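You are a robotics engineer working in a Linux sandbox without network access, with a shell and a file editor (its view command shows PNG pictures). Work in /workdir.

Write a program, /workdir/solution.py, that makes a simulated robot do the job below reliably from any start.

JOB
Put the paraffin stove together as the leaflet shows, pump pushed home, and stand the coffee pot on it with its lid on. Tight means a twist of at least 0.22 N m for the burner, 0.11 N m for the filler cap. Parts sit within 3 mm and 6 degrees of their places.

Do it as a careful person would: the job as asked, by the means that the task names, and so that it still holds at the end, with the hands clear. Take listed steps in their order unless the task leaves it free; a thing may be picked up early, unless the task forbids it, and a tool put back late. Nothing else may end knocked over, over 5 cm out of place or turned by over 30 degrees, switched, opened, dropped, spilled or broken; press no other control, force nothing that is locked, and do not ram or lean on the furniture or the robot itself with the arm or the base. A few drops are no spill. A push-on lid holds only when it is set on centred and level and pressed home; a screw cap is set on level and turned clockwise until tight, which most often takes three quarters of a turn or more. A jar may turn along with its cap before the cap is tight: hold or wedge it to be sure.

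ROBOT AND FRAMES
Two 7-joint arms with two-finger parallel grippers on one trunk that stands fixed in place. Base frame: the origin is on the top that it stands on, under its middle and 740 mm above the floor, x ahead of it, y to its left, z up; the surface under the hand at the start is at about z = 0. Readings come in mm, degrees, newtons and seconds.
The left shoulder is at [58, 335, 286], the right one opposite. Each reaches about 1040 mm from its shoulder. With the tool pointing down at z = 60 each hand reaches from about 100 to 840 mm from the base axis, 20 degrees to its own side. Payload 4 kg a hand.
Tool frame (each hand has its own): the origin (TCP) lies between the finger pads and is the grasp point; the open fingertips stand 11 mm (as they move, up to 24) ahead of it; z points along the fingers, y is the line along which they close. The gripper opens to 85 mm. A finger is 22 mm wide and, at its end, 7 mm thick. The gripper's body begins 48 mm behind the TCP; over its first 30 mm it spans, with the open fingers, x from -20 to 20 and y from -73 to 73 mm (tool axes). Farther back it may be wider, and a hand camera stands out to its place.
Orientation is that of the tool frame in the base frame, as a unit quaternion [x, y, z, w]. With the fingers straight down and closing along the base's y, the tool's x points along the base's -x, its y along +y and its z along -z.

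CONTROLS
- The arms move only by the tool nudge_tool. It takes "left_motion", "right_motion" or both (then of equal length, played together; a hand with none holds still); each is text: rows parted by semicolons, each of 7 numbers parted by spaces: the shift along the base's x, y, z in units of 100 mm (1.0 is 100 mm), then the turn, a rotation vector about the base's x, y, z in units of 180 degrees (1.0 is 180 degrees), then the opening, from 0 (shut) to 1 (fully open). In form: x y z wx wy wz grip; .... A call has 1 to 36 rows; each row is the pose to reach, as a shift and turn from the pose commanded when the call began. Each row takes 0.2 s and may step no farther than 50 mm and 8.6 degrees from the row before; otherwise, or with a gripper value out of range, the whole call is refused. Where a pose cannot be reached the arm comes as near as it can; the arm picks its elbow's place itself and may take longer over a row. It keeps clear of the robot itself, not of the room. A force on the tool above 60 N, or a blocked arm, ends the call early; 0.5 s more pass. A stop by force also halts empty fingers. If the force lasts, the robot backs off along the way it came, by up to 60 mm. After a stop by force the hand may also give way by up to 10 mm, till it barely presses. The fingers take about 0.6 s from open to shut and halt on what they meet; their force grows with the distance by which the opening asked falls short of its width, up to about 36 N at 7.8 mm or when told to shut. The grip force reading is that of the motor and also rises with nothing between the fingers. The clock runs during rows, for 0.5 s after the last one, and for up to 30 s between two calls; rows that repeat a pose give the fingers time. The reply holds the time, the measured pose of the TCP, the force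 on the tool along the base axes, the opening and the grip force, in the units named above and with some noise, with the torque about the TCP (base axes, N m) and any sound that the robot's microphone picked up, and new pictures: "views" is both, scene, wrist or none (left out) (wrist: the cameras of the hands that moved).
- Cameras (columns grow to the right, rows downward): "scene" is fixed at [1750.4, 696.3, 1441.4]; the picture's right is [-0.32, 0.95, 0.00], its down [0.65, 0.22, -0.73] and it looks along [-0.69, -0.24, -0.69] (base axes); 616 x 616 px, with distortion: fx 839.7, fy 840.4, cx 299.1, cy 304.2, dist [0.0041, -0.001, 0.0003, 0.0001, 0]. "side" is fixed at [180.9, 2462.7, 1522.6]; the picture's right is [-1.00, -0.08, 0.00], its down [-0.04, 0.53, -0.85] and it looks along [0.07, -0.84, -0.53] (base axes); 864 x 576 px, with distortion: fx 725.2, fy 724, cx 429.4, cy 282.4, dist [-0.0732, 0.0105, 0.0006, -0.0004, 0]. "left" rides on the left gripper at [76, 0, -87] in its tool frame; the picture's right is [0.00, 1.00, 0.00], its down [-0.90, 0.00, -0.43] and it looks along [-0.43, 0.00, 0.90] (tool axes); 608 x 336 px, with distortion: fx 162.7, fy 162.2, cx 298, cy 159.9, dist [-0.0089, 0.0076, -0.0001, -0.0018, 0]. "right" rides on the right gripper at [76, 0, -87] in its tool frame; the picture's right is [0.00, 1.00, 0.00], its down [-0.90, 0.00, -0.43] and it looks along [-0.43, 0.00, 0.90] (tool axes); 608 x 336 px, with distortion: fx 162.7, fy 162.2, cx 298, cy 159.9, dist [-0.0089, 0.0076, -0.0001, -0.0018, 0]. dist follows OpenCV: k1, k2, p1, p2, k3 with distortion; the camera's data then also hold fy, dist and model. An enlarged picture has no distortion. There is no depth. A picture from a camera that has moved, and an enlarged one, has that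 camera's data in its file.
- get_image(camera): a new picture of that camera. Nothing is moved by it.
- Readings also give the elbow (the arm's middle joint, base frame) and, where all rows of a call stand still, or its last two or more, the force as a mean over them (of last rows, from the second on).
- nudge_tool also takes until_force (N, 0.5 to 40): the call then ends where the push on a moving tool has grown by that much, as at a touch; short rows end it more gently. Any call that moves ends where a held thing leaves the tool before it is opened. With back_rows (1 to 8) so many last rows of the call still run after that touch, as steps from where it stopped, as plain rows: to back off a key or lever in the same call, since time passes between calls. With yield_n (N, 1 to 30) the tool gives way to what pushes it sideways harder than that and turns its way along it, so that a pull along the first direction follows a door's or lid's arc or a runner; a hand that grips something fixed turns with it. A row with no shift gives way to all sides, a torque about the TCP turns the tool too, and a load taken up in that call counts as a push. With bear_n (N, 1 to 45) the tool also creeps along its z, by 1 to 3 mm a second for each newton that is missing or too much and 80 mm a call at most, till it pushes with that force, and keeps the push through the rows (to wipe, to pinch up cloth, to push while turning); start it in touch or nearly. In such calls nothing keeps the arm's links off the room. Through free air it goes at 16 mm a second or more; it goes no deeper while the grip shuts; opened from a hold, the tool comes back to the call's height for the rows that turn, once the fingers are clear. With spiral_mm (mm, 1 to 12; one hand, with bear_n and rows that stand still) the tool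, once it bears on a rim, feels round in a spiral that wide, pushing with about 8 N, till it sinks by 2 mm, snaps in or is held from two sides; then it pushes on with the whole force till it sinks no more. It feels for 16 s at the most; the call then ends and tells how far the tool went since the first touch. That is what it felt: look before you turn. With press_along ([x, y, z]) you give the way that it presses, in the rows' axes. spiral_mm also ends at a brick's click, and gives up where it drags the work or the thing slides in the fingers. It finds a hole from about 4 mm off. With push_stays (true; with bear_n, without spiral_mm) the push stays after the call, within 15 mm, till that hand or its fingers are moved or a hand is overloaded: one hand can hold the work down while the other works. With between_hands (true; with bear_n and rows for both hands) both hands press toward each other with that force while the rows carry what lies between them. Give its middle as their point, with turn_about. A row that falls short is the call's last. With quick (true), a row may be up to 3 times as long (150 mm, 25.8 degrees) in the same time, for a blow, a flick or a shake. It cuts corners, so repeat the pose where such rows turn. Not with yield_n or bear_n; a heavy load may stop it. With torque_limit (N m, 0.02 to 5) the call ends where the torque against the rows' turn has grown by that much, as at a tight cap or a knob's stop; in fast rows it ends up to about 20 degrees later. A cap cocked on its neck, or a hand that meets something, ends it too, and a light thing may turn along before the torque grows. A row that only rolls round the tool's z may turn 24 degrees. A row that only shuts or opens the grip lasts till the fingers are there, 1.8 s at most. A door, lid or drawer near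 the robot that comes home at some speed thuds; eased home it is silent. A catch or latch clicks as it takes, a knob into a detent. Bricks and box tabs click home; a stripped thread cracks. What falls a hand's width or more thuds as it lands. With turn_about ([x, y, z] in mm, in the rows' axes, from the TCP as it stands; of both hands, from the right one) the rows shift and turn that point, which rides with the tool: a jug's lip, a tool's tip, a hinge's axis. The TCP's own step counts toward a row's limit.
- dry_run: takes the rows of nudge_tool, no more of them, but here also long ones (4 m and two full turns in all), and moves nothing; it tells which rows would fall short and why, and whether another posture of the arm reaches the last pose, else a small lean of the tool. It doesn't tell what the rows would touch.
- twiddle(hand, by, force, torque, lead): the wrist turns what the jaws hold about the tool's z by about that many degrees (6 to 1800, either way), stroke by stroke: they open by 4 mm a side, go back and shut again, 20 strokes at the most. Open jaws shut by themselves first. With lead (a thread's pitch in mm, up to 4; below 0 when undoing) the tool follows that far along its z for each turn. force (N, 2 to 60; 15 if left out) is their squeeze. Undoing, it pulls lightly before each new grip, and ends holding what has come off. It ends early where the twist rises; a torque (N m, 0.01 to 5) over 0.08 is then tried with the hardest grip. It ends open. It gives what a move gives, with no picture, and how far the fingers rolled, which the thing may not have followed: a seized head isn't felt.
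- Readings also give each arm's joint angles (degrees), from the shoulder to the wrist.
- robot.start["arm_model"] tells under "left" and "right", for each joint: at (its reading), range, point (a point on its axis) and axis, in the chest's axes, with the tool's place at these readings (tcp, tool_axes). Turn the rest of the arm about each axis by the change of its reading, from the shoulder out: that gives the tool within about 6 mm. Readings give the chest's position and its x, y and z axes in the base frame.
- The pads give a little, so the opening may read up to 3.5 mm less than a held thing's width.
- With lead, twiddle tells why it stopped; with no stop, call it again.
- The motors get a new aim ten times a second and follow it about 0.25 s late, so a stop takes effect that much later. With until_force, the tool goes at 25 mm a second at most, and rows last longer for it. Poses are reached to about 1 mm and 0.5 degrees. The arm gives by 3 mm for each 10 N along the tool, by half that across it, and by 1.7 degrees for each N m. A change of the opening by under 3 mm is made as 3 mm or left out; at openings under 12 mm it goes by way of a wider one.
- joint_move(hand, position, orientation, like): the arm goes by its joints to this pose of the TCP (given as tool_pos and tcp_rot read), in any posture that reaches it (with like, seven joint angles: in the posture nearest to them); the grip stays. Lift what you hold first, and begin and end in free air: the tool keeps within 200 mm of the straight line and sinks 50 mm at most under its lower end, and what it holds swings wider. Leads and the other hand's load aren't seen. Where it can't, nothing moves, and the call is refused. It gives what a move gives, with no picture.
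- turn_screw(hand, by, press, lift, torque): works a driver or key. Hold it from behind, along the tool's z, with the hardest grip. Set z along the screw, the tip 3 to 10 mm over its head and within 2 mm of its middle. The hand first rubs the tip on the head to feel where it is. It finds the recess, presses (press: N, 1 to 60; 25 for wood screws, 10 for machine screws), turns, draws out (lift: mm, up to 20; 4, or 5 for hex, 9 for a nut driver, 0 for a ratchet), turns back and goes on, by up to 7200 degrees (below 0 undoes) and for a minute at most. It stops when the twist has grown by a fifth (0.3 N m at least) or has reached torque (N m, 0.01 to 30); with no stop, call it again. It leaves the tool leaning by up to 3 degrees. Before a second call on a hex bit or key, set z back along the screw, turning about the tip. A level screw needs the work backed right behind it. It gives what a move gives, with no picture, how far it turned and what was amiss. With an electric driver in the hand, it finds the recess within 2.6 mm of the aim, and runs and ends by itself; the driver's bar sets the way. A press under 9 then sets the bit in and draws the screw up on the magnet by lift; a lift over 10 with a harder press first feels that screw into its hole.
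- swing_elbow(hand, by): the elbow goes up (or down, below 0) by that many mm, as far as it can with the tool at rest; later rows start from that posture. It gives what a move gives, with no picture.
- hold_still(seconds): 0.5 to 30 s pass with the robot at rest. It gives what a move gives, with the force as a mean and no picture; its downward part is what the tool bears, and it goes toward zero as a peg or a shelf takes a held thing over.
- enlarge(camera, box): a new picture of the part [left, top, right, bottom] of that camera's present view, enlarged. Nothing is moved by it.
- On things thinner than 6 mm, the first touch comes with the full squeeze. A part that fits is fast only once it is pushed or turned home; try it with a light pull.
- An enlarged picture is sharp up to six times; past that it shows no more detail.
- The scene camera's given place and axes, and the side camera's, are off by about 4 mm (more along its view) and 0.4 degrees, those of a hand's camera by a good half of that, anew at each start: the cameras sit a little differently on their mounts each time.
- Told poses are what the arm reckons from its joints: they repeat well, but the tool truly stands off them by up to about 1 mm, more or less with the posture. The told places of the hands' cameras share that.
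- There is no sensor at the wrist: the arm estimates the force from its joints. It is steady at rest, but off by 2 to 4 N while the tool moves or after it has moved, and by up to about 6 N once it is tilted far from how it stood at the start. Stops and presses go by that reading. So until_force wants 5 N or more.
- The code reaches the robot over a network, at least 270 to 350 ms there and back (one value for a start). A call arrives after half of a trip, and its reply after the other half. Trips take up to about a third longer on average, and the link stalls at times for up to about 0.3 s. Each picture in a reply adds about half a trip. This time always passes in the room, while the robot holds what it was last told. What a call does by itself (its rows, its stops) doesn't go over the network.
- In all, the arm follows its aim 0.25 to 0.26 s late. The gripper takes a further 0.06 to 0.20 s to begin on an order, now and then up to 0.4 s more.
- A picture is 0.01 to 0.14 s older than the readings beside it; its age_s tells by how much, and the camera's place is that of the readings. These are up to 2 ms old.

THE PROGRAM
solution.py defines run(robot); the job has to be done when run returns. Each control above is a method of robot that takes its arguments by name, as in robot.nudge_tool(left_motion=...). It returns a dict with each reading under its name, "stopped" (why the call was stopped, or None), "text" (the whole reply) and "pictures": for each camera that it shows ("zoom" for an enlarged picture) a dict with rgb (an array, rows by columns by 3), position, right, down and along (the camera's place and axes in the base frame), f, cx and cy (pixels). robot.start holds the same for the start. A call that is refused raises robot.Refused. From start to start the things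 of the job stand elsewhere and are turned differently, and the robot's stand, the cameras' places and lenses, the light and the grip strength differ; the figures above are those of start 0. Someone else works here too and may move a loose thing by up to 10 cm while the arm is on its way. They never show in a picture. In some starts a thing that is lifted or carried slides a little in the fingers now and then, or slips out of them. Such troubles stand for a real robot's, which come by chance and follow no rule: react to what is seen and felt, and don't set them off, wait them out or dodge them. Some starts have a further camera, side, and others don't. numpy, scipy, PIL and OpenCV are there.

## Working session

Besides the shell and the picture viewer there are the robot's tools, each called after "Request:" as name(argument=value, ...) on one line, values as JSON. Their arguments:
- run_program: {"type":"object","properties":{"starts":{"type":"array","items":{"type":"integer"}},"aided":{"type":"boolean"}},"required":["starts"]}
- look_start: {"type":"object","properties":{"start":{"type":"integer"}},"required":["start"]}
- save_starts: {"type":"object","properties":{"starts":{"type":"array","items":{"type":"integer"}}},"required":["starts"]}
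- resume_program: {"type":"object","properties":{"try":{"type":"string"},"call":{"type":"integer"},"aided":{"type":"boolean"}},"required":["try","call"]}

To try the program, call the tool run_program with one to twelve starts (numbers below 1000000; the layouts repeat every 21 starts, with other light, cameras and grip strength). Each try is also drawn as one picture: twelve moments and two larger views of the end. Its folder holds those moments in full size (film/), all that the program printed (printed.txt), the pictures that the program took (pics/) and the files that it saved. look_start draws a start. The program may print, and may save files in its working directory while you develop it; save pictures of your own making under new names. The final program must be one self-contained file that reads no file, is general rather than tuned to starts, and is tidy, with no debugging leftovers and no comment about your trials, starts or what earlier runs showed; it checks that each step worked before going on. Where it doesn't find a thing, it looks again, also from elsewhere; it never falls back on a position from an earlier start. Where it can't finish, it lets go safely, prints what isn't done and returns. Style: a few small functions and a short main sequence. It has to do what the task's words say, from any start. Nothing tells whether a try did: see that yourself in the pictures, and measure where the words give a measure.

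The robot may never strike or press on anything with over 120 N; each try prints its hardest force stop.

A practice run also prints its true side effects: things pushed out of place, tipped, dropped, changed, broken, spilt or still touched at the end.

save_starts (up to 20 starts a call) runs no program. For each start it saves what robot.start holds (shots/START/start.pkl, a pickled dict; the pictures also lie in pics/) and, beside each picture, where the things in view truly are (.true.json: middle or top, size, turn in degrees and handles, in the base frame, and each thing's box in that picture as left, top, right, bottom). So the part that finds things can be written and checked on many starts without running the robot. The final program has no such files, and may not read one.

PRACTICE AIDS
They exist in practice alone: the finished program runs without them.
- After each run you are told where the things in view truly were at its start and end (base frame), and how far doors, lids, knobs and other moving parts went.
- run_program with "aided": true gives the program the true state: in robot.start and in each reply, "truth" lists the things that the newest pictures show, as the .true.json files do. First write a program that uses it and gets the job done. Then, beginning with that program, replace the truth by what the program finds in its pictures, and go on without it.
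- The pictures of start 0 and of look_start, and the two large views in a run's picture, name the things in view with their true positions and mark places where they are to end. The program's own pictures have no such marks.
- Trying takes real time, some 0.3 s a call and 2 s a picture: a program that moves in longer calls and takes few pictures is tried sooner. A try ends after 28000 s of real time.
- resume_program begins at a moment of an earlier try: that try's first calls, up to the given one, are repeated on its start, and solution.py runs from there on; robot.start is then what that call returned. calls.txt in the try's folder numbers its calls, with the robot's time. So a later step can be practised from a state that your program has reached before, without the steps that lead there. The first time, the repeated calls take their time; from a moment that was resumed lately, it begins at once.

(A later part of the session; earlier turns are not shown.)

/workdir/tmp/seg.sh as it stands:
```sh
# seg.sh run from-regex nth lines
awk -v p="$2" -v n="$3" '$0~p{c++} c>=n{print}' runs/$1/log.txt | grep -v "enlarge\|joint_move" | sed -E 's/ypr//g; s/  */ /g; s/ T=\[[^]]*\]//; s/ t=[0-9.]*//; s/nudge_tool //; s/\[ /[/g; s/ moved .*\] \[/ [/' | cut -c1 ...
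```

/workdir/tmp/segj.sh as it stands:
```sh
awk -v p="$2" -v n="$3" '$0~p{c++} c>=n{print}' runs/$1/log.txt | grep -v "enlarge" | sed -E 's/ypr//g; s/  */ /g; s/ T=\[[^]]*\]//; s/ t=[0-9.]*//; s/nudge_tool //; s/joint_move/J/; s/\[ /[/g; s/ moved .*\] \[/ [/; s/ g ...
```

Request:
run_program(starts=[156,159,160,144,146,140,141,147,149])

```text
start 156: the program ran to its end; ended at 1918 s after 804 calls; force stops 0; side effects: none; picture: runs/030_start156/film.png
truly, at the start (base frame, mm): stove tank middle [447.0, -33.0, 52.0], turned -16.0 degrees; pump plunger middle [717.0, -103.0, 20.0], turned 90.0 degrees; spirit cup middle [817.0, -153.0, 7.0], turned -34.0 degrees; small burner cap middle [613.0, -239.0, 10.0], turned 127.0 degrees; large burner cap middle [611.0, -113.0, 14.0], turned 152.0 degrees; stove leg middle [416.0, 171.0, 99.0], turned -91.0 degrees; stove leg middle [366.0, 172.0, 99.0], turned -91.0 degrees; stove leg middle [316.0, 173.0, 99.0], turned -91.0 degrees; pot ring middle [60.0, -152.0, 5.0], turned -88.0 degrees; copper coffee pot middle [872.0, 91.0, 46.0], turned 171.0 degrees; coffee pot lid middle [658.0, 106.0, 21.0], turned 14.0 degrees; filler cap middle [225.0, 8.0, 9.0], turned -127.0 degrees; burner middle [554.0, -180.0, 20.0], turned 93.0 degrees; leg stand middle [366.0, 166.0, 23.0], turned -1.0 degrees; burner peg middle [305.0, -105.0, 12.0], turned 0.0 degrees
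truly, at the end (base frame, mm): stove tank middle [448.0, -33.0, 52.0], turned -16.0 degrees; pump plunger middle [523.0, -55.0, 38.0], turned -117.0 degrees; spirit cup middle [451.0, -33.0, 97.0], turned 50.0 degrees; small burner cap middle [450.0, -33.0, 147.0], turned -155.0 degrees; large burner cap middle [450.0, -34.0, 151.0], turned 148.0 degrees; stove leg middle [466.0, -96.0, 102.0], turned -76.0 degrees; stove leg middle [389.0, -15.0, 102.0], turned 164.0 degrees; stove leg middle [498.0, 12.0, 102.0], turned 44.0 degrees; pot ring middle [452.0, -32.0, 181.0], turned 130.0 degrees; copper coffee pot middle [450.0, -33.0, 232.0], turned -19.0 degrees; coffee pot lid middle [450.0, -34.0, 287.0], turned -49.0 degrees; filler cap middle [414.0, -71.0, 87.0], turned -169.0 degrees; burner middle [450.0, -34.0, 122.0], turned 102.0 degrees
Trying again: the left hand missed the ring.
Trying again: the ring slipped out of the fingers.
The stove is put together and the pot stands on it with its lid on.

start 159: the program ran to its end; ended at 2157 s after 885 calls; force stops 0; side effects: none; picture: runs/030_start159/film.png
truly, at the start (base frame, mm): stove tank middle [464.0, -3.0, 52.0], turned -98.0 degrees; pump plunger middle [684.0, -231.0, 20.0], turned 85.0 degrees; spirit cup middle [640.0, -121.0, 7.0], turned 157.0 degrees; small burner cap middle [445.0, -201.0, 10.0], turned -49.0 degrees; large burner cap middle [548.0, 147.0, 14.0], turned 110.0 degrees; stove leg middle [252.0, 76.0, 99.0], turned -70.0 degrees; stove leg middle [205.0, 59.0, 99.0], turned -70.0 degrees; stove leg middle [158.0, 41.0, 99.0], turned -70.0 degrees; pot ring middle [169.0, -161.0, 5.0], turned -82.0 degrees; copper coffee pot middle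 [960.0, -34.0, 46.0], turned 94.0 degrees; coffee pot lid middle [668.0, 59.0, 21.0], turned 121.0 degrees; filler cap middle [402.0, 269.0, 9.0], turned -135.0 degrees; burner middle [148.0, -175.0, 23.0], turned -77.0 degrees; leg stand middle [207.0, 53.0, 23.0], turned 20.0 degrees; burner peg middle [305.0, -105.0, 12.0], turned 0.0 degrees; pump rest middle [683.0, -230.0, 11.0], turned -6.0 degrees
truly, at the end (base frame, mm): stove tank middle [464.0, -3.0, 52.0], turned -98.0 degrees; pump plunger middle [452.0, -79.0, 38.0], turned -8.0 degrees; spirit cup middle [463.0, -6.0, 97.0], turned 63.0 degrees; small burner cap middle [463.0, -5.0, 147.0], turned 83.0 degrees; large burner cap middle [463.0, -6.0, 151.0], turned 96.0 degrees; stove leg middle [403.0, -29.0, 102.0], turned -158.0 degrees; stove leg middle [472.0, 58.0, 102.0], turned 82.0 degrees; stove leg middle [514.0, -46.0, 102.0], turned -38.0 degrees; pot ring middle [463.0, -6.0, 181.0], turned 93.0 degrees; copper coffee pot middle [463.0, -7.0, 232.0], turned -98.0 degrees; coffee pot lid middle [463.0, -7.0, 287.0], turned -30.0 degrees; filler cap middle [421.0, 25.0, 87.0], turned -32.0 degrees; burner middle [463.0, -6.0, 122.0], turned 134.0 degrees
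Trying again: the pot is not where it was.
Trying again: the pot is not where it was.
The stove is put together and the pot stands on it with its lid on.

start 160: the program ran to its end; ended at 2471 s after 959 calls; force stops 0; side effects: none; picture: runs/030_start160/film.png
truly, at the start (base frame, mm): stove tank middle [553.0, -9.0, 52.0], turned -18.0 degrees; pump plunger middle [823.0, -10.0, 20.0], turned 113.0 degrees; spirit cup middle [662.0, -253.0, 7.0], turned -145.0 degrees; small burner cap middle [732.0, -72.0, 10.0], turned 142.0 degrees; large burner cap middle [465.0, 163.0, 14.0], turned -70.0 degrees; stove leg middle [382.0, 123.0, 99.0], turned -91.0 degrees; stove leg middle [332.0, 124.0, 99.0], turned -91.0 degrees; stove leg middle [282.0, 125.0, 99.0], turned -91.0 degrees; pot ring middle [215.0, -82.0, 5.0], turned -93.0 degrees; copper coffee pot middle [1002.0, -1.0, 46.0], turned 78.0 degrees; coffee pot lid middle [750.0, 105.0, 21.0], turned -6.0 degrees; filler cap middle [657.0, -179.0, 9.0], turned -165.0 degrees; burner middle [740.0, -167.0, 20.0], turned -4.0 degrees; leg stand middle [332.0, 118.0, 23.0], turned -1.0 degrees; burner peg middle [405.0, -105.0, 12.0], turned 0.0 degrees
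truly, at the end (base frame, mm): stove tank middle [552.0, -8.0, 52.0], turned -19.0 degrees; pump plunger middle [625.0, -32.0, 38.0], turned -109.0 degrees; spirit cup middle [554.0, -8.0, 97.0], turned -65.0 degrees; small burner cap middle [554.0, -8.0, 147.0], turned 141.0 degrees; large burner cap middle [554.0, -9.0, 151.0], turned -3.0 degrees; stove leg middle [568.0, -72.0, 102.0], turned -79.0 degrees; stove leg middle [493.0, 12.0, 102.0], turned 162.0 degrees; stove leg middle [603.0, 34.0, 102.0], turned 42.0 degrees; pot ring middle [555.0, -10.0, 181.0], turned -55.0 degrees; copper coffee pot middle [554.0, -9.0, 232.0], turned -18.0 degrees; coffee pot lid middle [555.0, -9.0, 287.0], turned -9.0 degrees; filler cap middle [517.0, -44.0, 87.0], turned -87.0 degrees; burner middle [554.0, -8.0, 122.0], turned -41.0 degrees
Trying again: the burner slipped out of the fingers.
Trying again: the pot is not where it was.
Trying again: the pot slipped out of the fingers.
The stove is put together and the pot stands on it with its lid on.

start 144: the program ran to its end; ended at 2236 s after 808 calls; force stops 0; side effects: none; picture: runs/030_start144/film.png
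truly, at the start (base frame, mm): stove tank middle [348.0, 294.0, 52.0], turned 126.0 degrees; pump plunger middle [641.0, 348.0, 20.0], turned 123.0 degrees; spirit cup middle [759.0, 158.0, 7.0], turned 92.0 degrees; small burner cap middle [531.0, 225.0, 10.0], turned -53.0 degrees; large burner cap middle [450.0, 407.0, 14.0], turned 55.0 degrees; stove leg middle [198.0, 170.0, 99.0], turned -83.0 degrees; stove leg middle [148.0, 164.0, 99.0], turned -83.0 degrees; stove leg middle [99.0, 159.0, 99.0], turned -83.0 degrees; pot ring middle [232.0, -140.0, 5.0], turned 11.0 degrees; copper coffee pot middle [750.0, 597.0, 46.0], turned -88.0 degrees; coffee pot lid middle [504.0, 547.0, 21.0], turned 45.0 degrees; filler cap middle [273.0, 126.0, 9.0], turned 42.0 degrees; burner middle [439.0, -11.0, 20.0], turned 24.0 degrees; burner peg middle [361.0, 71.0, 12.0], turned 45.0 degrees; stove leaflet middle [336.0, 649.0, 133.0], turned 50.0 degrees; pump rest middle [639.0, 348.0, 11.0], turned 32.0 degrees
truly, at the end (base frame, mm): stove tank middle [579.0, 56.0, 52.0], turned 45.0 degrees; pump plunger middle [633.0, 111.0, 38.0], turned 136.0 degrees; spirit cup middle [581.0, 58.0, 97.0], turned 81.0 degrees; small burner cap middle [581.0, 58.0, 147.0], turned -44.0 degrees; large burner cap middle [581.0, 58.0, 151.0], turned 39.0 degrees; stove leg middle [643.0, 42.0, 102.0], turned -14.0 degrees; stove leg middle [536.0, 12.0, 102.0], turned -134.0 degrees; stove leg middle [563.0, 120.0, 102.0], turned 106.0 degrees; pot ring middle [582.0, 59.0, 181.0], turned -77.0 degrees; copper coffee pot middle [580.0, 58.0, 232.0], turned 46.0 degrees; coffee pot lid middle [580.0, 57.0, 287.0], turned 60.0 degrees; filler cap middle [597.0, 9.0, 87.0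], turned -139.0 degrees; burner middle [581.0, 58.0, 122.0], turned 86.0 degrees
Trying again: the large cap doesn't sit in its place.
The stove is put together and the pot stands on it with its lid on.

start 146: the program ran to its end; ended at 1989 s after 755 calls; force stops 0; side effects: none; picture: runs/030_start146/film.png
truly, at the start (base frame, mm): stove tank middle [466.0, 280.0, 52.0], turned -61.0 degrees; pump plunger middle [611.0, 473.0, 20.0], turned 100.0 degrees; spirit cup middle [700.0, 144.0, 7.0], turned -87.0 degrees; small burner cap middle [505.0, 455.0, 10.0], turned -143.0 degrees; large burner cap middle [605.0, 191.0, 14.0], turned 143.0 degrees; stove leg middle [254.0, 99.0, 99.0], turned -75.0 degrees; stove leg middle [205.0, 86.0, 99.0], turned -75.0 degrees; stove leg middle [157.0, 73.0, 99.0], turned -75.0 degrees; pot ring middle [157.0, -140.0, 5.0], turned -138.0 degrees; copper coffee pot middle [765.0, 603.0, 46.0], turned 10.0 degrees; coffee pot lid middle [440.0, 507.0, 21.0], turned 43.0 degrees; filler cap middle [411.0, 24.0, 9.0], turned 147.0 degrees; burner middle [384.0, -38.0, 20.0], turned 46.0 degrees; stove leaflet middle [333.0, 652.0, 133.0], turned 50.0 degrees; pump rest middle [610.0, 474.0, 11.0], turned 9.0 degrees; burner peg middle [361.0, 71.0, 12.0], turned 45.0 degrees
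truly, at the end (base frame, mm): stove tank middle [555.0, 38.0, 52.0], turned 45.0 degrees; pump plunger middle [610.0, 93.0, 38.0], turned 135.0 degrees; spirit cup middle [557.0, 39.0, 97.0], turned -19.0 degrees; small burner cap middle [558.0, 39.0, 147.0], turned -50.0 degrees; large burner cap middle [557.0, 40.0, 151.0], turned -161.0 degrees; stove leg middle [620.0, 24.0, 102.0], turned -15.0 degrees; stove leg middle [511.0, -6.0, 102.0], turned -135.0 degrees; stove leg middle [541.0, 102.0, 102.0], turned 105.0 degrees; pot ring middle [559.0, 40.0, 181.0], turned -121.0 degrees; copper coffee pot middle [559.0, 39.0, 232.0], turned 45.0 degrees; coffee pot lid middle [559.0, 39.0, 287.0], turned 87.0 degrees; filler cap middle [573.0, -10.0, 87.0], turned -57.0 degrees; burner middle [557.0, 40.0, 122.0], turned -150.0 degrees
The stove is put together and the pot stands on it with its lid on.

start 140: the program ran to its end; ended at 2058 s after 811 calls; force stops 0; side effects: none; picture: runs/030_start140/film.png
truly, at the start (base frame, mm): stove tank middle [299.0, 153.0, 52.0], turned -91.0 degrees; pump plunger middle [184.0, -109.0, 20.0], turned -20.0 degrees; spirit cup middle [83.0, 149.0, 7.0], turned -29.0 degrees; small burner cap middle [436.0, 3.0, 10.0], turned 140.0 degrees; large burner cap middle [313.0, -41.0, 14.0], turned 22.0 degrees; stove leg middle [507.0, 209.0, 99.0], turned -158.0 degrees; stove leg middle [489.0, 255.0, 99.0], turned -158.0 degrees; stove leg middle [470.0, 302.0, 99.0], turned -158.0 degrees; pot ring middle [350.0, 550.0, 5.0], turned -13.0 degrees; copper coffee pot middle [257.0, -338.0, 46.0], turned -173.0 degrees; coffee pot lid middle [421.0, -112.0, 21.0], turned -101.0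 degrees; filler cap middle [296.0, 335.0, 9.0], turned 80.0 degrees; burner middle [308.0, 586.0, 29.0], turned -49.0 degrees; leg stand middle [483.0, 253.0, 23.0], turned -68.0 degrees; stove leaflet middle [591.0, -169.0, 133.0], turned -89.0 degrees; pump rest middle [186.0, -108.0, 11.0], turned -111.0 degrees
truly, at the end (base frame, mm): stove tank middle [218.0, 82.0, 52.0], turned -45.0 degrees; pump plunger middle [273.0, 28.0, 38.0], turned -135.0 degrees; spirit cup middle [219.0, 80.0, 97.0], turned -10.0 degrees; small burner cap middle [220.0, 81.0, 147.0], turned 167.0 degrees; large burner cap middle [220.0, 80.0, 151.0], turned -77.0 degrees; stove leg middle [203.0, 18.0, 102.0], turned -105.0 degrees; stove leg middle [175.0, 126.0, 102.0], turned 135.0 degrees; stove leg middle [282.0, 97.0, 102.0], turned 15.0 degrees; pot ring middle [221.0, 81.0, 181.0], turned -72.0 degrees; copper coffee pot middle [220.0, 80.0, 232.0], turned -44.0 degrees; coffee pot lid middle [220.0, 81.0, 287.0], turned -11.0 degrees; filler cap middle [170.0, 65.0, 87.0], turned 117.0 degrees; burner middle [220.0, 80.0, 122.0], turned -77.0 degrees
Trying again: the leg doesn't sit in its place.
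Trying again: the leg has slid in the fingers.
The stove is put together and the pot stands on it with its lid on.

start 141: the program ran to its end; ended at 2005 s after 748 calls; force stops 0; side effects: none; picture: runs/030_start141/film.png
truly, at the start (base frame, mm): stove tank middle [333.0, 310.0, 52.0], turned -95.0 degrees; pump plunger middle [273.0, 22.0, 20.0], turned -4.0 degrees; spirit cup middle [119.0, 198.0, 7.0], turned 103.0 degrees; small burner cap middle [260.0, 116.0, 10.0], turned -5.0 degrees; large burner cap middle [355.0, 79.0, 14.0], turned 75.0 degrees; stove leg middle [475.0, 469.0, 99.0], turned -179.0 degrees; stove leg middle [475.0, 519.0, 99.0], turned -179.0 degrees; stove leg middle [474.0, 569.0, 99.0], turned -179.0 degrees; pot ring middle [239.0, 634.0, 5.0], turned -83.0 degrees; copper coffee pot middle [425.0, -213.0, 46.0], turned 58.0 degrees; coffee pot lid middle [466.0, -14.0, 21.0], turned 136.0 degrees; filler cap middle [375.0, 453.0, 9.0], turned -9.0 degrees; burner middle [468.0, 395.0, 20.0], turned 151.0 degrees; pump rest middle [274.0, 23.0, 11.0], turned -95.0 degrees; leg stand middle [469.0, 519.0, 23.0], turned -89.0 degrees; burner peg middle [245.0, 445.0, 12.0], turned -90.0 degrees
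truly, at the end (base frame, mm): stove tank middle [385.0, 244.0, 52.0], turned -136.0 degrees; pump plunger middle [330.0, 190.0, 38.0], turned -46.0 degrees; spirit cup middle [383.0, 242.0, 97.0], turned -102.0 degrees; small burner cap middle [383.0, 242.0, 147.0], turned 42.0 degrees; large burner cap middle [383.0, 242.0, 151.0], turned -52.0 degrees; stove leg middle [321.0, 259.0, 102.0], turned 164.0 degrees; stove leg middle [430.0, 286.0, 102.0], turned 44.0 degrees; stove leg middle [399.0, 179.0, 102.0], turned -76.0 degrees; pot ring middle [384.0, 240.0, 181.0], turned -37.0 degrees; copper coffee pot middle [383.0, 241.0, 232.0], turned -136.0 degrees; coffee pot lid middle [383.0, 241.0, 287.0], turned -120.0 degrees; filler cap middle [368.0, 291.0, 87.0], turned -138.0 degrees; burner middle [383.0, 242.0, 122.0], turned 65.0 degrees
The stove is put together and the pot stands on it with its lid on.

start 147: the program ran to its end; ended at 1971 s after 740 calls; force stops 0; side effects: none; picture: runs/030_start147/film.png
truly, at the start (base frame, mm): stove tank middle [403.0, 166.0, 52.0], turned -133.0 degrees; pump plunger middle [76.0, 101.0, 20.0], turned -41.0 degrees; spirit cup middle [248.0, 300.0, 7.0], turned 10.0 degrees; small burner cap middle [189.0, 192.0, 10.0], turned 76.0 degrees; large burner cap middle [145.0, 245.0, 14.0], turned 88.0 degrees; stove leg middle [532.0, 258.0, 99.0], turned 131.0 degrees; stove leg middle [570.0, 290.0, 99.0], turned 131.0 degrees; stove leg middle [608.0, 323.0, 99.0], turned 131.0 degrees; pot ring middle [644.0, 503.0, 5.0], turned 38.0 degrees; copper coffee pot middle [80.0, -123.0, 46.0], turned 43.0 degrees; coffee pot lid middle [257.0, -14.0, 21.0], turned -116.0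 degrees; filler cap middle [282.0, 452.0, 9.0], turned -176.0 degrees; burner middle [537.0, 418.0, 20.0], turned 13.0 degrees; burner peg middle [382.0, 389.0, 12.0], turned -135.0 degrees; stove leaflet middle [399.0, -204.0, 133.0], turned -139.0 degrees; leg stand middle [566.0, 295.0, 23.0], turned -139.0 degrees
truly, at the end (base frame, mm): stove tank middle [405.0, 167.0, 52.0], turned -134.0 degrees; pump plunger middle [351.0, 111.0, 38.0], turned 136.0 degrees; spirit cup middle [403.0, 165.0, 97.0], turned 165.0 degrees; small burner cap middle [403.0, 165.0, 147.0], turned -96.0 degrees; large burner cap middle [403.0, 165.0, 151.0], turned -79.0 degrees; stove leg middle [340.0, 179.0, 102.0], turned 166.0 degrees; stove leg middle [447.0, 211.0, 102.0], turned 46.0 degrees; stove leg middle [421.0, 102.0, 102.0], turned -74.0 degrees; pot ring middle [404.0, 163.0, 181.0], turned -10.0 degrees; copper coffee pot middle [403.0, 164.0, 232.0], turned -133.0 degrees; coffee pot lid middle [403.0, 165.0, 287.0], turned -39.0 degrees; filler cap middle [386.0, 214.0, 87.0], turned 11.0 degrees; burner middle [403.0, 165.0, 122.0], turned 100.0 degrees
The stove is put together and the pot stands on it with its lid on.

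start 149: the program ran to its end; ended at 2386 s after 881 calls; force stops 0; side effects: none; picture: runs/030_start149/film.png
truly, at the start (base frame, mm): stove tank middle [567.0, 167.0, 52.0], turned 159.0 degrees; pump plunger middle [706.0, 330.0, 20.0], turned 156.0 degrees; spirit cup middle [277.0, 362.0, 7.0], turned -116.0 degrees; small burner cap middle [691.0, 517.0, 10.0], turned -154.0 degrees; large burner cap middle [507.0, 357.0, 14.0], turned -104.0 degrees; stove leg middle [294.0, 245.0, 99.0], turned -42.0 degrees; stove leg middle [261.0, 208.0, 99.0], turned -42.0 degrees; stove leg middle [227.0, 170.0, 99.0], turned -42.0 degrees; pot ring middle [195.0, -97.0, 5.0], turned -18.0 degrees; copper coffee pot middle [672.0, 658.0, 46.0], turned 59.0 degrees; coffee pot lid middle [545.0, 491.0, 21.0], turned 120.0 degrees; filler cap middle [266.0, 68.0, 9.0], turned -48.0 degrees; burner middle [160.0, 84.0, 20.0], turned -41.0 degrees; stove leaflet middle [360.0, 670.0, 133.0], turned 37.0 degrees; burner peg middle [361.0, 71.0, 12.0], turned 45.0 degrees; leg stand middle [265.0, 204.0, 23.0], turned 48.0 degrees
truly, at the end (base frame, mm): stove tank middle [515.0, 118.0, 52.0], turned 45.0 degrees; pump plunger middle [570.0, 173.0, 38.0], turned 136.0 degrees; spirit cup middle [517.0, 119.0, 97.0], turned 159.0 degrees; small burner cap middle [517.0, 120.0, 147.0], turned 120.0 degrees; large burner cap middle [517.0, 120.0, 151.0], turned -153.0 degrees; stove leg middle [580.0, 104.0, 102.0], turned -15.0 degrees; stove leg middle [472.0, 74.0, 102.0], turned -135.0 degrees; stove leg middle [500.0, 182.0, 102.0], turned 105.0 degrees; pot ring middle [519.0, 120.0, 181.0], turned 101.0 degrees; copper coffee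 pot middle [517.0, 118.0, 232.0], turned 45.0 degrees; coffee pot lid middle [517.0, 119.0, 287.0], turned -103.0 degrees; filler cap middle [533.0, 70.0, 87.0], turned 142.0 degrees; burner middle [517.0, 120.0, 122.0], turned 27.0 degrees
Trying again: the spirit cup is not where it was.
Trying again: the burner slipped out of the fingers.
Trying again: the large cap doesn't sit in its place.
The stove is put together and the pot stands on it with its lid on.
```

```bash
cd /workdir; ls runs/030_start160 | grep -v "^fit[0-9]" ; cat runs/030_start160/printed.txt | head; sh tmp/segj.sh 030_start160 '###### pot' 1 90
```

```text
calls.txt
film
film.png
fits.pkl
log.txt
pics
printed.txt
solution.py
Trying again: the burner slipped out of the fingers.
Trying again: the pot is not where it was.
Trying again: the pot slipped out of the fingers.
The stove is put together and the pot stands on it with its lid on.
###### pot
slide 38.1 left 11 [-85. -85. 0.] 44
#718 J R p=[222.5,-612.6,595.0] F=[-0.1,-1.3,-2.0] w=17.9 q=[-57,-5,3,60,0,105,0] 
#719 L p=[513.3,-44.9,268.1] F=[-0.2,1.8,-2.7] w=85.1 
#720 J L p=[513.6,-44.6,300.1] F=[-2.0,0.8,-2.6] w=85.1 q=[38,41,-1,49,0,91,9] 
#721 J L p=[838.8,67.3,274.0] F=[-2.7,1.2,-2.1] w=85.1 q=[24,48,0,56,24,36,-10] 
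#722 J L p=[944.3,119.6,300.3] F=[-3.4,1.8,-2.5] w=85.1 q=[9,54,0,64,49,-19,-29] 
#723 J L p=[944.6,120.3,79.4] F=[-1.8,3.2,0.4] w=85.1 q=[8,75,-1,63,26,-35,-3] 
 located pot 0.53 [1000.89 -1.4 1.06] [78.36 -0. 0. ] [0.53 0.53 0.53 0.53]
#725 L p=[944.5,119.9,79.6] F=[-1.9,3.2,0.3] w=30.7 
#726 L p=[968.3,109.3,73.8] F=[-1.6,1.6,-0.8] w=30.7 
 located pot 0.50 [1000.94 -1. 1.14] [78.38 -0. 0. ] [0.5 0.5 0.51 0.51]
#728 L p=[968.2,109.2,73.7] F=[-1.3,1.4,-1.1] w=30.7 
#729 {'until_force': 12} L p=[1005.4,94.1,61.9] F=[-1.8,2.3,-2.4] w=30.7 
#730 L p=[1005.2,91.4,66.1] F=[-2.5,1.3,1.8] w=12.8 
#731 L p=[922.5,10.3,69.5] F=[0.8,5.1,2.4] w=12.5 
#732 L p=[921.4,9.6,63.8] F=[1.6,6.6,4.3] w=13.4 
#733 L p=[921.2,7.4,61.7] F=[-0.9,6.0,4.1] w=14.1 
#734 L p=[920.9,5.6,65.7] F=[-2.4,2.0,-3.1] w=31.4 left hand out of reach,approached as far as the arm can: row 1 (row 1: the arm can't take that pose from this posture; 
#735 L p=[856.0,32.7,72.4] F=[-0.4,3.3,-2.1] w=31.4 
slide 24.1 left 11 [-73. -34. 0.] 32
#736 L p=[856.1,32.4,71.9] F=[-0.6,3.4,-2.2] w=85.1 
#737 J L p=[871.1,54.5,84.8] F=[-0.6,1.7,-3.3] w=85.1 q=[9,70,0,72,45,-40,-15] 
 located pot 0.15 [927.89 -95.44 -0.42] [91.76 -0. 0. ] [0.1 0.15 0.14 0.11]
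!!!! FAILED the pot is not where it was
#739 L p=[818.6,96.0,107.1] F=[-1.2,1.3,-1.7] w=85.1 
#740 J L p=[818.1,97.0,159.6] F=[-0.6,2.8,-2.6] w=85.1 q=[5,56,0,89,47,-44,-13] 
#741 J L p=[858.6,293.4,338.1] F=[-2.6,1.6,-2.3] w=85.1 q=[2,36,-2,79,37,5,-13] 
#742 J L p=[683.7,378.4,488.7] F=[-2.6,1.5,-0.4] w=85.1 q=[1,15,-1,70,16,55,-5] 
#743 J L p=[386.0,329.7,594.4] F=[-2.1,1.0,-1.8] w=85.1 q=[-1,-5,-1,60,0,105,0] 
#744 J R p=[608.6,-547.4,467.9] F=[0.5,-1.4,-0.3] w=17.9 q=[-20,24,1,51,1,83,-1] 
#745 J R p=[806.3,-113.4,237.8] F=[1.1,-1.8,-0.1] w=17.9 q=[16,52,0,42,1,61,-2] 
#747 J R p=[837.8,-161.1,240.0] F=[1.6,-2.2,-0.1] w=17.9 q=[4,54,2,43,-28,59,-129] 
 located pot 0.13 [923.89 -95.5 -0. ] [120.62 -0. 0. ] [0.08 0.13 0.11 0.13]
#749 J L p=[387.1,332.5,593.8] F=[-2.9,0.2,-0.4] w=85.1 q=[-2,-5,-1,60,0,105,1] 
#750 J R p=[718.8,-170.0,500.3] F=[1.6,-1.9,2.0] w=17.9 q=[4,36,2,30,-23,87,-142] 
#751 R p=[718.6,-170.0,500.1] F=[1.6,-1.8,2.0] w=84.8 
#752 J R p=[534.8,-518.0,568.5] F=[0.5,-1.4,0.4] w=84.8 q=[-26,15,4,45,-13,96,-70] 
#753 J R p=[222.9,-612.9,594.6] F=[-0.4,-1.9,-1.0] w=84.8 q=[-54,-5,5,60,1,105,-1] 
#754 J L p=[292.2,135.1,478.3] F=[-0.2,0.9,0.1] w=85.1 q=[18,0,-22,75,0,105,0] 
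#760 J L p=[530.9,204.6,558.5] F=[-0.4,2.0,-1.2] w=85.1 q=[13,15,-4,44,2,100,0] 
#768 J L p=[386.3,358.1,594.1] F=[-0.9,1.2,-1.4] w=85.1 q=[0,-5,4,60,1,105,-1] 
#777 J L p=[386.2,330.3,594.0] F=[-0.1,1.7,-1.5] w=85.1 q=[2,-5,2,60,0,105,0] 
#778 J R p=[374.8,-385.1,534.7] F=[0.2,-1.2,-0.7] w=84.8 q=[-14,-2,-4,67,0,105,0] 
#779 J R p=[292.4,-134.2,479.1] F=[1.0,-1.2,-0.5] w=84.8 q=[12,1,-29,74,1,105,0] 
#785 J R p=[530.0,-204.3,558.3] F=[0.5,-0.4,-0.7] w=84.8 q=[14,15,-2,45,0,100,0] 
#793 J R p=[385.5,-358.2,595.0] F=[0.4,-1.2,-0.2] w=84.8 q=[-5,-5,0,60,0,105,0] 
detect pot
 votes [1.34 0.27 0. 0. ]
#801 J R p=[658.8,-286.8,449.1] F=[-0.1,-0.4,-0.6] w=84.8 q=[9,22,0,60,10,74,-17] 
#802 J R p=[799.8,-87.5,214.7] F=[-1.9,-1.0,-0.4] w=84.8 q=[24,48,1,60,19,41,-34] 
#804 J R p=[844.0,-187.6,217.6] F=[0.9,-2.3,2.6] w=84.8 q=[-2,52,-1,57,-45,46,-108] 
 located pot 0.41 [944.69 -87.46 -0.01] [104.95 -0. 0. ] [0.41 0.41 0.41 0.34]
#806 J R p=[799.7,-88.0,215.5] F=[0.6,-1.6,0.2] w=84.8 q=[24,48,1,60,19,41,-34] 
#808 J R p=[844.7,-188.0,218.4] F=[1.6,-0.8,0.9] w=84.8 q=[-2,52,-1,57,-44,46,-109] 
 located pot 0.40 [944.61 -87.49 -0.01] [104.96 0. 0. ] [0.27 0.4 0.4 0.33]
###### pot
slide 26.3 left 11 [-69. -98. 0.] 38
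#810 J R p=[631.5,-534.1,450.0] F=[-1.2,0.3,0.6] w=84.8 q=[-30,24,2,58,-23,76,-54] 
#811 J R p=[223.7,-612.2,594.4] F=[0.7,-0.2,-0.9] w=84.8 q=[-57,-5,2,60,1,105,0] 
#812 J L p=[690.8,85.7,434.8] F=[-1.7,4.2,-1.7] w=85.1 q=[6,29,1,61,-40,64,53] 
#813 J L p=[869.1,44.9,107.7] F=[-0.1,3.6,-0.5] w=85.1 q=[10,64,-3,62,-77,22,106] 
 located pot 0.50 [945.1 -88.11 1.15] [105.44 -0. 0. ] [0.5 0.5 0.5 0.34]
#815 L p=[868.8,44.5,107.6] F=[-1.7,3.1,-0.4] w=30.7 
#816 L p=[884.8,29.4,92.5] F=[-0.3,3.1,-2.4] w=30.7 
#817 L p=[886.4,28.3,91.7] F=[-0.8,4.0,-1.4] w=30.7 
 located pot 0.51 [945.05 -88.03 1.27] [105.46 -0. 0. ] [0.51 0.51 0.51 0.34]
#819 L p=[886.4,28.5,91.8] F=[-0.8,4.2,-1.5] w=30.7 
#820 {'until_force': 12} L p=[911.8,6.2,66.6] F=[0.7,2.4,-2.5] w=30.7 
#821 L p=[911.9,5.9,69.1] F=[-0.6,0.8,0.4] w=11.2 
#822 L p=[844.8,-88.8,69.6] F=[0.8,3.3,1.8] w=11.2 
#823 L p=[842.6,-91.6,69.5] F=[1.6,3.8,3.3] w=11.2 
#824 L p=[843.0,-91.9,69.6] F=[2.1,5.1,2.6] w=11.2 
#825 L p=[842.9,-92.1,69.5] F=[1.1,3.3,-1.6] w=30.7 
#826 L p=[797.1,-56.4,102.7] F=[-0.8,2.6,-2.2] w=30.7 
slide 7.8 right 6.666666666666666 [-143. 73. 0.] 62
#827 J L p=[693.5,-1.2,435.5] F=[0.0,2.9,-0.6] w=30.7 q=[2,31,-19,66,-35,48,59] 
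#828 J L p=[386.9,330.4,593.9] F=[-1.0,1.3,-1.3] w=30.7 q=[-1,-5,0,60,0,105,1] 
#829 J R p=[631.7,-604.1,428.6] F=[-1.0,-1.7,0.3] w=84.8 q=[-25,27,1,55,1,73,20] 
#830 J R p=[871.2,-221.5,142.3] F=[-0.2,-1.5,-0.1] w=84.8 q=[7,59,-2,49,2,41,41] 
 located pot 0.58 [876.91 -184.9 0.35] [109.07 -0. 0. ] [0.34 0.58 0.57 0.33]
#832 R p=[870.7,-220.0,141.8] F=[-1.0,-2.3,0.9] w=32.3 
#833 R p=[888.4,-217.7,118.1] F=[0.3,0.0,1.8] w=32.3 
 located pot 0.56 [876.7 -184.86 0.61] [109.04 -0. 0. ] [0.56 0.56 0.32 0.36]
#835 R p=[888.5,-217.6,118.2] F=[0.0,-0.8,1.3] w=32.3 
#836 {'until_force': 12} R p=[909.4,-212.8,80.8] F=[2.1,-1.5,-0.6] w=32.3 
#837 R p=[909.1,-213.4,82.1] F=[0.9,-3.6,0.0] w=6.4 
#838 R p=[766.5,-140.3,82.1] F=[0.8,-1.6,0.0] w=6.4 
#839 R p=[766.6,-140.4,82.1] F=[0.6,-1.7,0.0] w=32.6 
#840 R p=[731.6,-148.3,142.4] F=[0.4,0.0,0.8] w=32.6 
```

View /workdir/runs/030_start160/film.png

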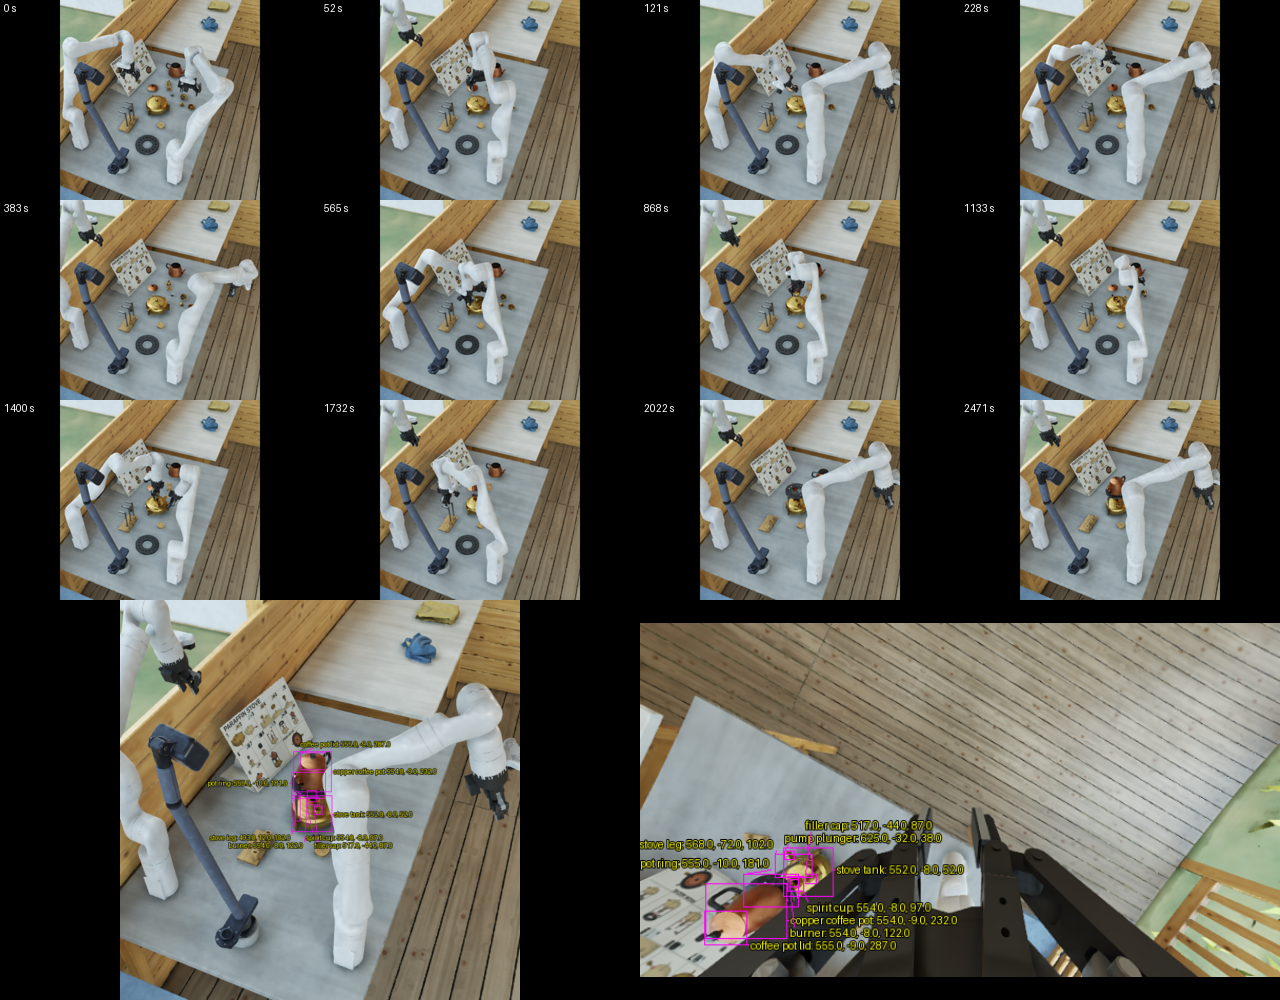

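```bash
cd /workdir && sh tmp/seg.sh 030_start156 '###### ring' 1 16; echo; sh tmp/seg.sh 030_start144 '###### large cap' 1 27;  echo; sh tmp/seg.sh 030_start149 '###### large cap' 1 27; grep -h "^#734" runs/030_start160/log.txt | cut -c150-600
```

```text
###### ring
plan ring left 0.6 grasp 0 first 0.2 None
#585 L p=[470.1, -114.4, 254.6] F=[-0.5, 0.7, -0.7] w=85.1 g=0.0 
 located ring 0.64 [60.43 -152.7 -0.09] [55.92 0. 0. ] [0.64 0.64 0.34 0.48]
#589 L p=[92.1, -105.2, 93.1] F=[-0.5, 0.8, 0.1] w=60.5 g=0.0 
#590 L p=[92.5, -105.0, 64.9] F=[-0.6, 1.3, -0.8] w=60.5 g=0.0 
 located ring 0.65 [60.54 -153.14 0.27] [55.92 0. 0. ] [0.65 0.65 0.35 0.64]
#592 L p=[92.4, -105.8, 65.3] F=[-1.0, 2.1, -1.3] w=60.5 g=0.1 
#593 {'until_force': 12} L p=[91.1, -108.3, 27.4] F=[-4.2, 1.9, 7.4] w=61.2 g=2.1 
#594 L p=[92.1, -105.8, 93.4] F=[-0.5, 1.4, -0.3] w=60.5 g=0.1 
!!!! FAILED the left hand missed the ring
#595 L p=[92.1, -105.5, 163.5] F=[-1.5, 0.6, 0.5] w=60.5 g=0.1 
 located ring 0.04 [72.14 -165.14 0.27] [57.97 0. 0. ] [0.02 0.04 0.04 0.04]
#601 L p=[95.8, -93.5, 499.8] F=[-1.4, 0.8, -0.3] w=85.1 g=0.1 
#603 R p=[221.9, -613.8, 594.6] F=[0.1, -0.2, 0.1] w=85.1 g=0.1 
detect ring

###### large cap
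plan large cap left 0.8 grasp 0 first 0.2 None
#491 L p=[580.9, 58.6, 241.5] F=[-0.4, 0.6, 2.0] w=85.2 g=0.0 
 located large cap 0.66 [450.48 408.14 0.06] [138.04 -0. -0. ] [0.66 0.66 0.65 0.19]
#495 L p=[450.9, 407.9, 104.3] F=[0.2, 1.0, 0.7] w=53.1 g=0.1 
#496 L p=[450.6, 407.2, 76.5] F=[0.0, 0.2, 2.1] w=53.1 g=0.1 
 located large cap 0.68 [450.52 408.24 0.09] [138.04 -0. -0. ] [0.68 0.68 0.66 0.19]
#498 L p=[450.5, 407.3, 76.8] F=[0.1, 0.2, 2.1] w=53.1 g=0.1 
#499 {'until_force': 12} L p=[450.4, 407.7, 34.6] F=[0.7, -0.2, 2.3] w=53.1 g=0.0 
#500 L p=[450.5, 407.8, 34.6] F=[0.9, -0.3, 2.6] w=39.9 g=19.9 
#501 L p=[450.4, 407.4, 95.0] F=[-0.3, -0.2, 1.3] w=39.9 g=19.7 
 located tank 0.47 [581.59 58.2 0.82] [45.56 0. 0. ] [0.47 0.47 0.47 0.47]
 located large cap 0.72 [580.73 58.03 198.71] [45.59 0.4 -0.1 ] [0.72 0.72 0.72 0.53]
#510 L p=[582.4, 57.6, 199.9] F=[0.5, -0.3, 2.8] w=39.9 g=19.7 
 located tank 0.49 [581.7 58.16 0.84] [45.59 0. 0. ] [0.49 0.49 0.49 0.49]
 located large cap 0.73 [581.91 58.05 166.64] [45.68 0.13 0.07] [0.73 0.73 0.73 0.56]
#515 L p=[582.4, 57.5, 195.9] F=[0.4, 0.7, 2.6] w=39.9 g=19.9 
#516 {'until_force': 9} L p=[582.0, 56.9, 175.9] F=[0.4, -0.3, 2.6] w=39.9 g=19.8 stopped in row 14 (left hand): the force on the tool changed by as m
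 lowered 4.79
#517 L p=[582.0, 56.9, 175.9] F=[0.7, -0.5, 2.6] w=53.1 g=0.0 
#518 L p=[581.8, 57.4, 247.3] F=[0.6, 0.5, 1.6] w=53.1 g=0.1 
 located tank 0.48 [581.52 58.18 0.64] [45.61 0. 0. ] [0.48 0.48 0.47 0.48]
 located large cap 0.72 [581.4 58.27 140.36] [45.19 -0.33 -5.9 ] [0.58 0.72 0.39 0.6 ]
== large cap off 3.1 mm 5.9 deg [-0.02 0.15 2.71] [-0.42 -0.33 -5.9 ]
!!!! FAILED the large cap doesn't sit in its place
#523 L p=[581.1, 57.0, 316.1] F=[-0.3, -1.2, 1.1] w=53.1 g=0.1 
###### large cap

###### large cap
plan large cap left 0.7 grasp 0 first 0.2 None
#591 L p=[517.2, 119.4, 241.7] F=[0.9, 1.2, -1.3] w=85.2 g=0.0 
 located large cap 0.68 [507.77 356.72 -0.02] [-56.29 0. 0. ] [0.68 0.68 0.68 0.2 ]
#595 L p=[507.3, 356.8, 104.7] F=[1.1, 0.6, 1.2] w=53.2 g=0.0 
#596 L p=[507.5, 356.7, 76.1] F=[-0.2, 0.8, 0.1] w=53.2 g=0.1 
 located large cap 0.70 [507.64 356.96 -0.02] [-56.29 0. 0. ] [0.7 0.7 0.7 0.21]
#598 L p=[507.6, 356.8, 76.5] F=[-0.2, 0.5, -0.2] w=53.2 g=0.1 
#599 {'until_force': 12} L p=[507.6, 357.1, 34.4] F=[0.4, 0.4, 1.9] w=53.2 g=0.1 
#600 L p=[507.6, 357.1, 34.3] F=[0.5, 0.2, 1.7] w=39.2 g=23.1 
#601 L p=[508.1, 356.9, 95.0] F=[-1.1, 0.9, -1.2] w=39.2 g=22.4 
 located tank 0.55 [518.17 119.58 -0.3 ] [45.07 -0. -0. ] [0.55 0.55 0.55 0.55]
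 located large cap 0.65 [518.08 117.79 197.97] [165.59 -0.41 0.84] [0.65 0.65 0.65 0.64]
#610 L p=[517.7, 119.7, 200.2] F=[-1.3, 0.0, 1.3] w=39.2 g=22.6 
 located tank 0.53 [518.32 119.28 -0.27] [45.14 -0. -0. ] [0.53 0.53 0.52 0.53]
 located large cap 0.67 [518.19 119.29 165.66] [165.2 -0.25 0.08] [0.67 0.67 0.64 0.67]
#615 L p=[517.4, 120.0, 195.9] F=[-1.0, 0.1, 0.8] w=39.2 g=22.6 
#616 {'until_force': 9} L p=[516.5, 120.2, 174.3] F=[-0.6, 0.4, 1.1] w=39.2 g=22.8 stopped in row 15 (left hand): the force on the tool changed by as 
 lowered 3.03
#617 L p=[517.9, 119.1, 174.2] F=[0.2, 0.9, 0.0] w=53.2 g=0.1 
#618 L p=[516.7, 119.2, 244.5] F=[0.3, 1.6, -1.7] w=53.2 g=0.0 
 located tank 0.54 [518.05 119.49 -0.19] [45.13 0. -0. ] [0.54 0.54 0.54 0.41]
 located large cap 0.66 [518. 119.49 139.25] [46.55 -1.6 -5.88] [0.54 0.66 0.55 0.66]
== large cap off 2.8 mm 6.1 deg [-0.04 0.03 2.44] [1.43 -1.6 -5.88]
!!!! FAILED the large cap doesn't sit in its place
#623 L p=[516.2, 118.3, 314.5] F=[0.1, 1.2, -0.9] w=53.2 g=0.0 
###### large cap
s the arm can: row 1 (row 1: the arm can't take that pose from this posture; short by 0.0 mm and 3.0 degrees)
```

```bash
cd /workdir && grep -h "^== " runs/029_*/log.txt runs/030_*/log.txt | sed -E 's/ypr//' | awk '{k=$2; for(i=3;i<=NF;i++){if($i=="off"){d=$(i+1); a=$(i+3); break}; k=k" "$i}; D[k]=D[k]" "d; A[k]=A[k]" "a} END{for(k in D){print k":"D[k]; print "    deg:"A[k]}}'
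```

```text
leg: 1.1 1.4 1.1 1.3 1.5 1.5 1.6 1.2 1.4 1.7 1.3 1.2 1.4 1.2 0.7 1.5 1.1 1.5 1.2 1.3 1.3 1.2 1.3 1.1 1.6 1.1 2.2 1.6 1.4 14.5 1.2 1.4 1.4 1.4 1.4 1.3 1.5 1.1 1.7 1.3 1.5 1.3 1.3 1.2 1.1 1.2 1.6 1.0 1.2 1.1 1.0 1.0 1.4 1.3 1.0
    deg: 1.1 1.4 1.3 1.0 0.9 1.3 1.2 1.1 1.1 1.1 1.0 1.1 1.0 1.0 1.4 1.1 1.2 1.1 1.3 1.2 1.1 0.9 1.4 1.2 1.2 1.0 1.3 1.0 1.1 0.9 1.1 1.0 1.0 1.2 1.2 1.2 1.4 1.1 1.6 1.3 1.0 1.3 1.3 1.1 0.9 1.3 1.2 1.3 1.3 1.0 1.2 1.3 1.2 1.5 1.2
large cap: 0.2 0.1 0.3 0.6 0.3 0.4 0.2 0.3 0.2 0.2 0.2 3.1 0.3 0.2 0.2 2.8 0.2 0.2 0.2 0.2
    deg: 0.4 0.2 0.1 0.3 0.1 0.4 0.4 0.4 0.0 0.2 0.1 5.9 0.2 0.6 0.4 6.1 0.4 0.3 0.2 0.3
lid: 0.8 0.7 0.8 0.8 0.7 0.5 1.3 0.9 0.9 0.7 0.9 0.4 0.7 1.0 0.9 1.1
    deg: 0.3 0.4 0.1 0.3 0.3 0.1 0.2 0.4 0.4 0.4 0.1 0.1 0.3 0.1 0.1 0.4
pump: 1.1 1.1 1.4 0.8 1.0 0.5 0.3 0.4 0.5 0.7 0.8 1.5 1.2 0.9 1.3 0.9 0.4 1.1
    deg: 0.2 1.6 2.7 0.2 0.1 0.6 1.2 1.3 0.7 1.9 0.9 0.3 0.2 1.5 0.4 0.6 1.0 1.1
ring: 0.8 0.5 0.5 0.9 0.7 0.5 0.9 1.5 1.2 0.5 1.0 2.0 1.0 1.9 1.8 0.5 0.5 1.0
    deg: 0.2 0.3 0.1 0.1 0.5 0.4 0.4 0.3 0.4 0.3 0.3 0.3 0.4 0.2 0.2 0.3 0.3 0.1
pot: 2.0 1.1 1.0 1.0 0.9 1.3 1.3 1.2 1.2 0.5 1.9 0.8 1.1 1.9 1.2 1.5
    deg: 1.3 0.7 2.0 1.1 0.4 0.9 1.0 0.7 0.6 0.5 1.7 0.4 0.4 2.0 0.8 0.5
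small cap: 0.4 0.5 0.3 0.4 0.4 0.6 0.4 0.5 0.7 0.6 0.3 0.6 0.4 0.5 0.5 0.3 0.5 0.1 0.6
    deg: 0.0 0.5 0.2 0.5 0.3 0.5 0.4 0.1 6.9 0.2 0.6 0.6 0.3 0.2 0.2 0.0 0.1 0.4 0.4
burner: 0.5 0.1 0.5 0.1 0.4 0.1 0.4 0.4 0.2 0.4 0.4 0.2 0.4 0.6 0.4 0.3 0.4 0.4
    deg: 0.2 0.7 0.2 0.5 0.4 0.3 0.4 0.2 0.3 0.2 0.2 0.6 0.1 0.4 0.2 0.1 0.3 0.2
spirit cup: 1.0 1.1 0.7 0.7 0.4 0.5 0.6 1.0 0.7 0.7 0.5 1.0 0.6 0.6 0.5 0.9 0.5 0.5
    deg: 0.4 0.3 0.4 0.3 2.1 0.4 0.3 0.4 0.4 0.4 0.2 0.5 0.5 0.4 0.6 0.3 0.4 0.2
filler cap: 0.9 0.3 0.3 0.4 0.2 0.4 0.2 0.4 0.3 0.4 0.5 0.9 0.5 0.2 1.9 0.1 0.4 0.3
    deg: 0.6 0.9 0.5 0.6 0.8 0.9 0.5 0.4 0.8 0.7 0.6 0.4 0.5 0.8 1.0 0.3 0.5 0.6
```

```bash
cd /workdir && grep -l "filler cap off 1.9" runs/0[23]*/log.txt; grep -h "twiddle " runs/030_start147/log.txt | sed -E 's/ F=\[[^]]*\]//; s/\{[^}]*\}//' | cut -c1-330 | sed -n '1,5p;14,17p'; for f in runs/030*/log.txt; do grep twiddled $f | awk '{printf "%s", ($4=="None"?".":"T")}'; echo; done; grep -n "off 14.5" runs/030_start140/log.txt
```

```text
runs/030_start149/log.txt
#268 t=722.0 twiddle  L p=[384.2, 213.1, 108.6] T=[-0.11, 0.38, 0.03] w=40.5 g=0.0 fingers rolled: 120.0 | strokes: 2
#270 t=735.3 twiddle  L p=[384.4, 212.3, 108.1] T=[-0.13, 0.25, 0.15] w=40.5 g=0.1 fingers rolled: 120.0 | strokes: 2
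#272 t=748.7 twiddle  L p=[384.2, 212.2, 108.4] T=[-0.21, 0.33, 0.14] w=40.8 g=0.0 fingers rolled: 120.0 | strokes: 2
#274 t=762.0 twiddle  L p=[384.2, 212.2, 107.5] T=[-0.29, 0.28, -0.02] w=39.6 g=0.1 fingers rolled: 120.0 | strokes: 2
#276 t=775.0 twiddle  L p=[383.9, 212.4, 106.5] T=[-0.3, 0.25, 0.12] w=40.5 g=0.2 fingers rolled: 120.0 | strokes: 2
#411 t=1157.3 twiddle  L p=[401.2, 163.9, 154.0] T=[-0.2, 0.52, 0.0] w=70.5 g=0.0 fingers rolled: 120.0 | strokes: 2
#413 t=1170.6 twiddle  L p=[401.2, 164.1, 153.0] T=[-0.21, 0.41, 0.06] w=69.9 g=0.0 fingers rolled: 120.0 | strokes: 2
#415 t=1184.2 twiddle  L p=[401.3, 164.1, 152.6] T=[-0.14, 0.12, 0.02] w=70.8 g=0.1 fingers rolled: 120.0 | strokes: 2
#417 t=1197.6 twiddle  L p=[401.4, 163.9, 152.3] T=[-0.15, 0.21, -0.02] w=70.8 g=0.1 fingers rolled: 120.0 | strokes: 2
........TT...........TT
........TT...........TT
........TT...........T..T.T.T..T...TT
........TT...........TT
........TT...........TT
........TT...........T.T.....T...TT
........TT...........TT
........TT............TT
........TT...........TT
838:== leg off 14.5 mm 0.9 deg [ 0.09  0.1  14.89] ypr [ 0.07 -0.86  0.11]
```

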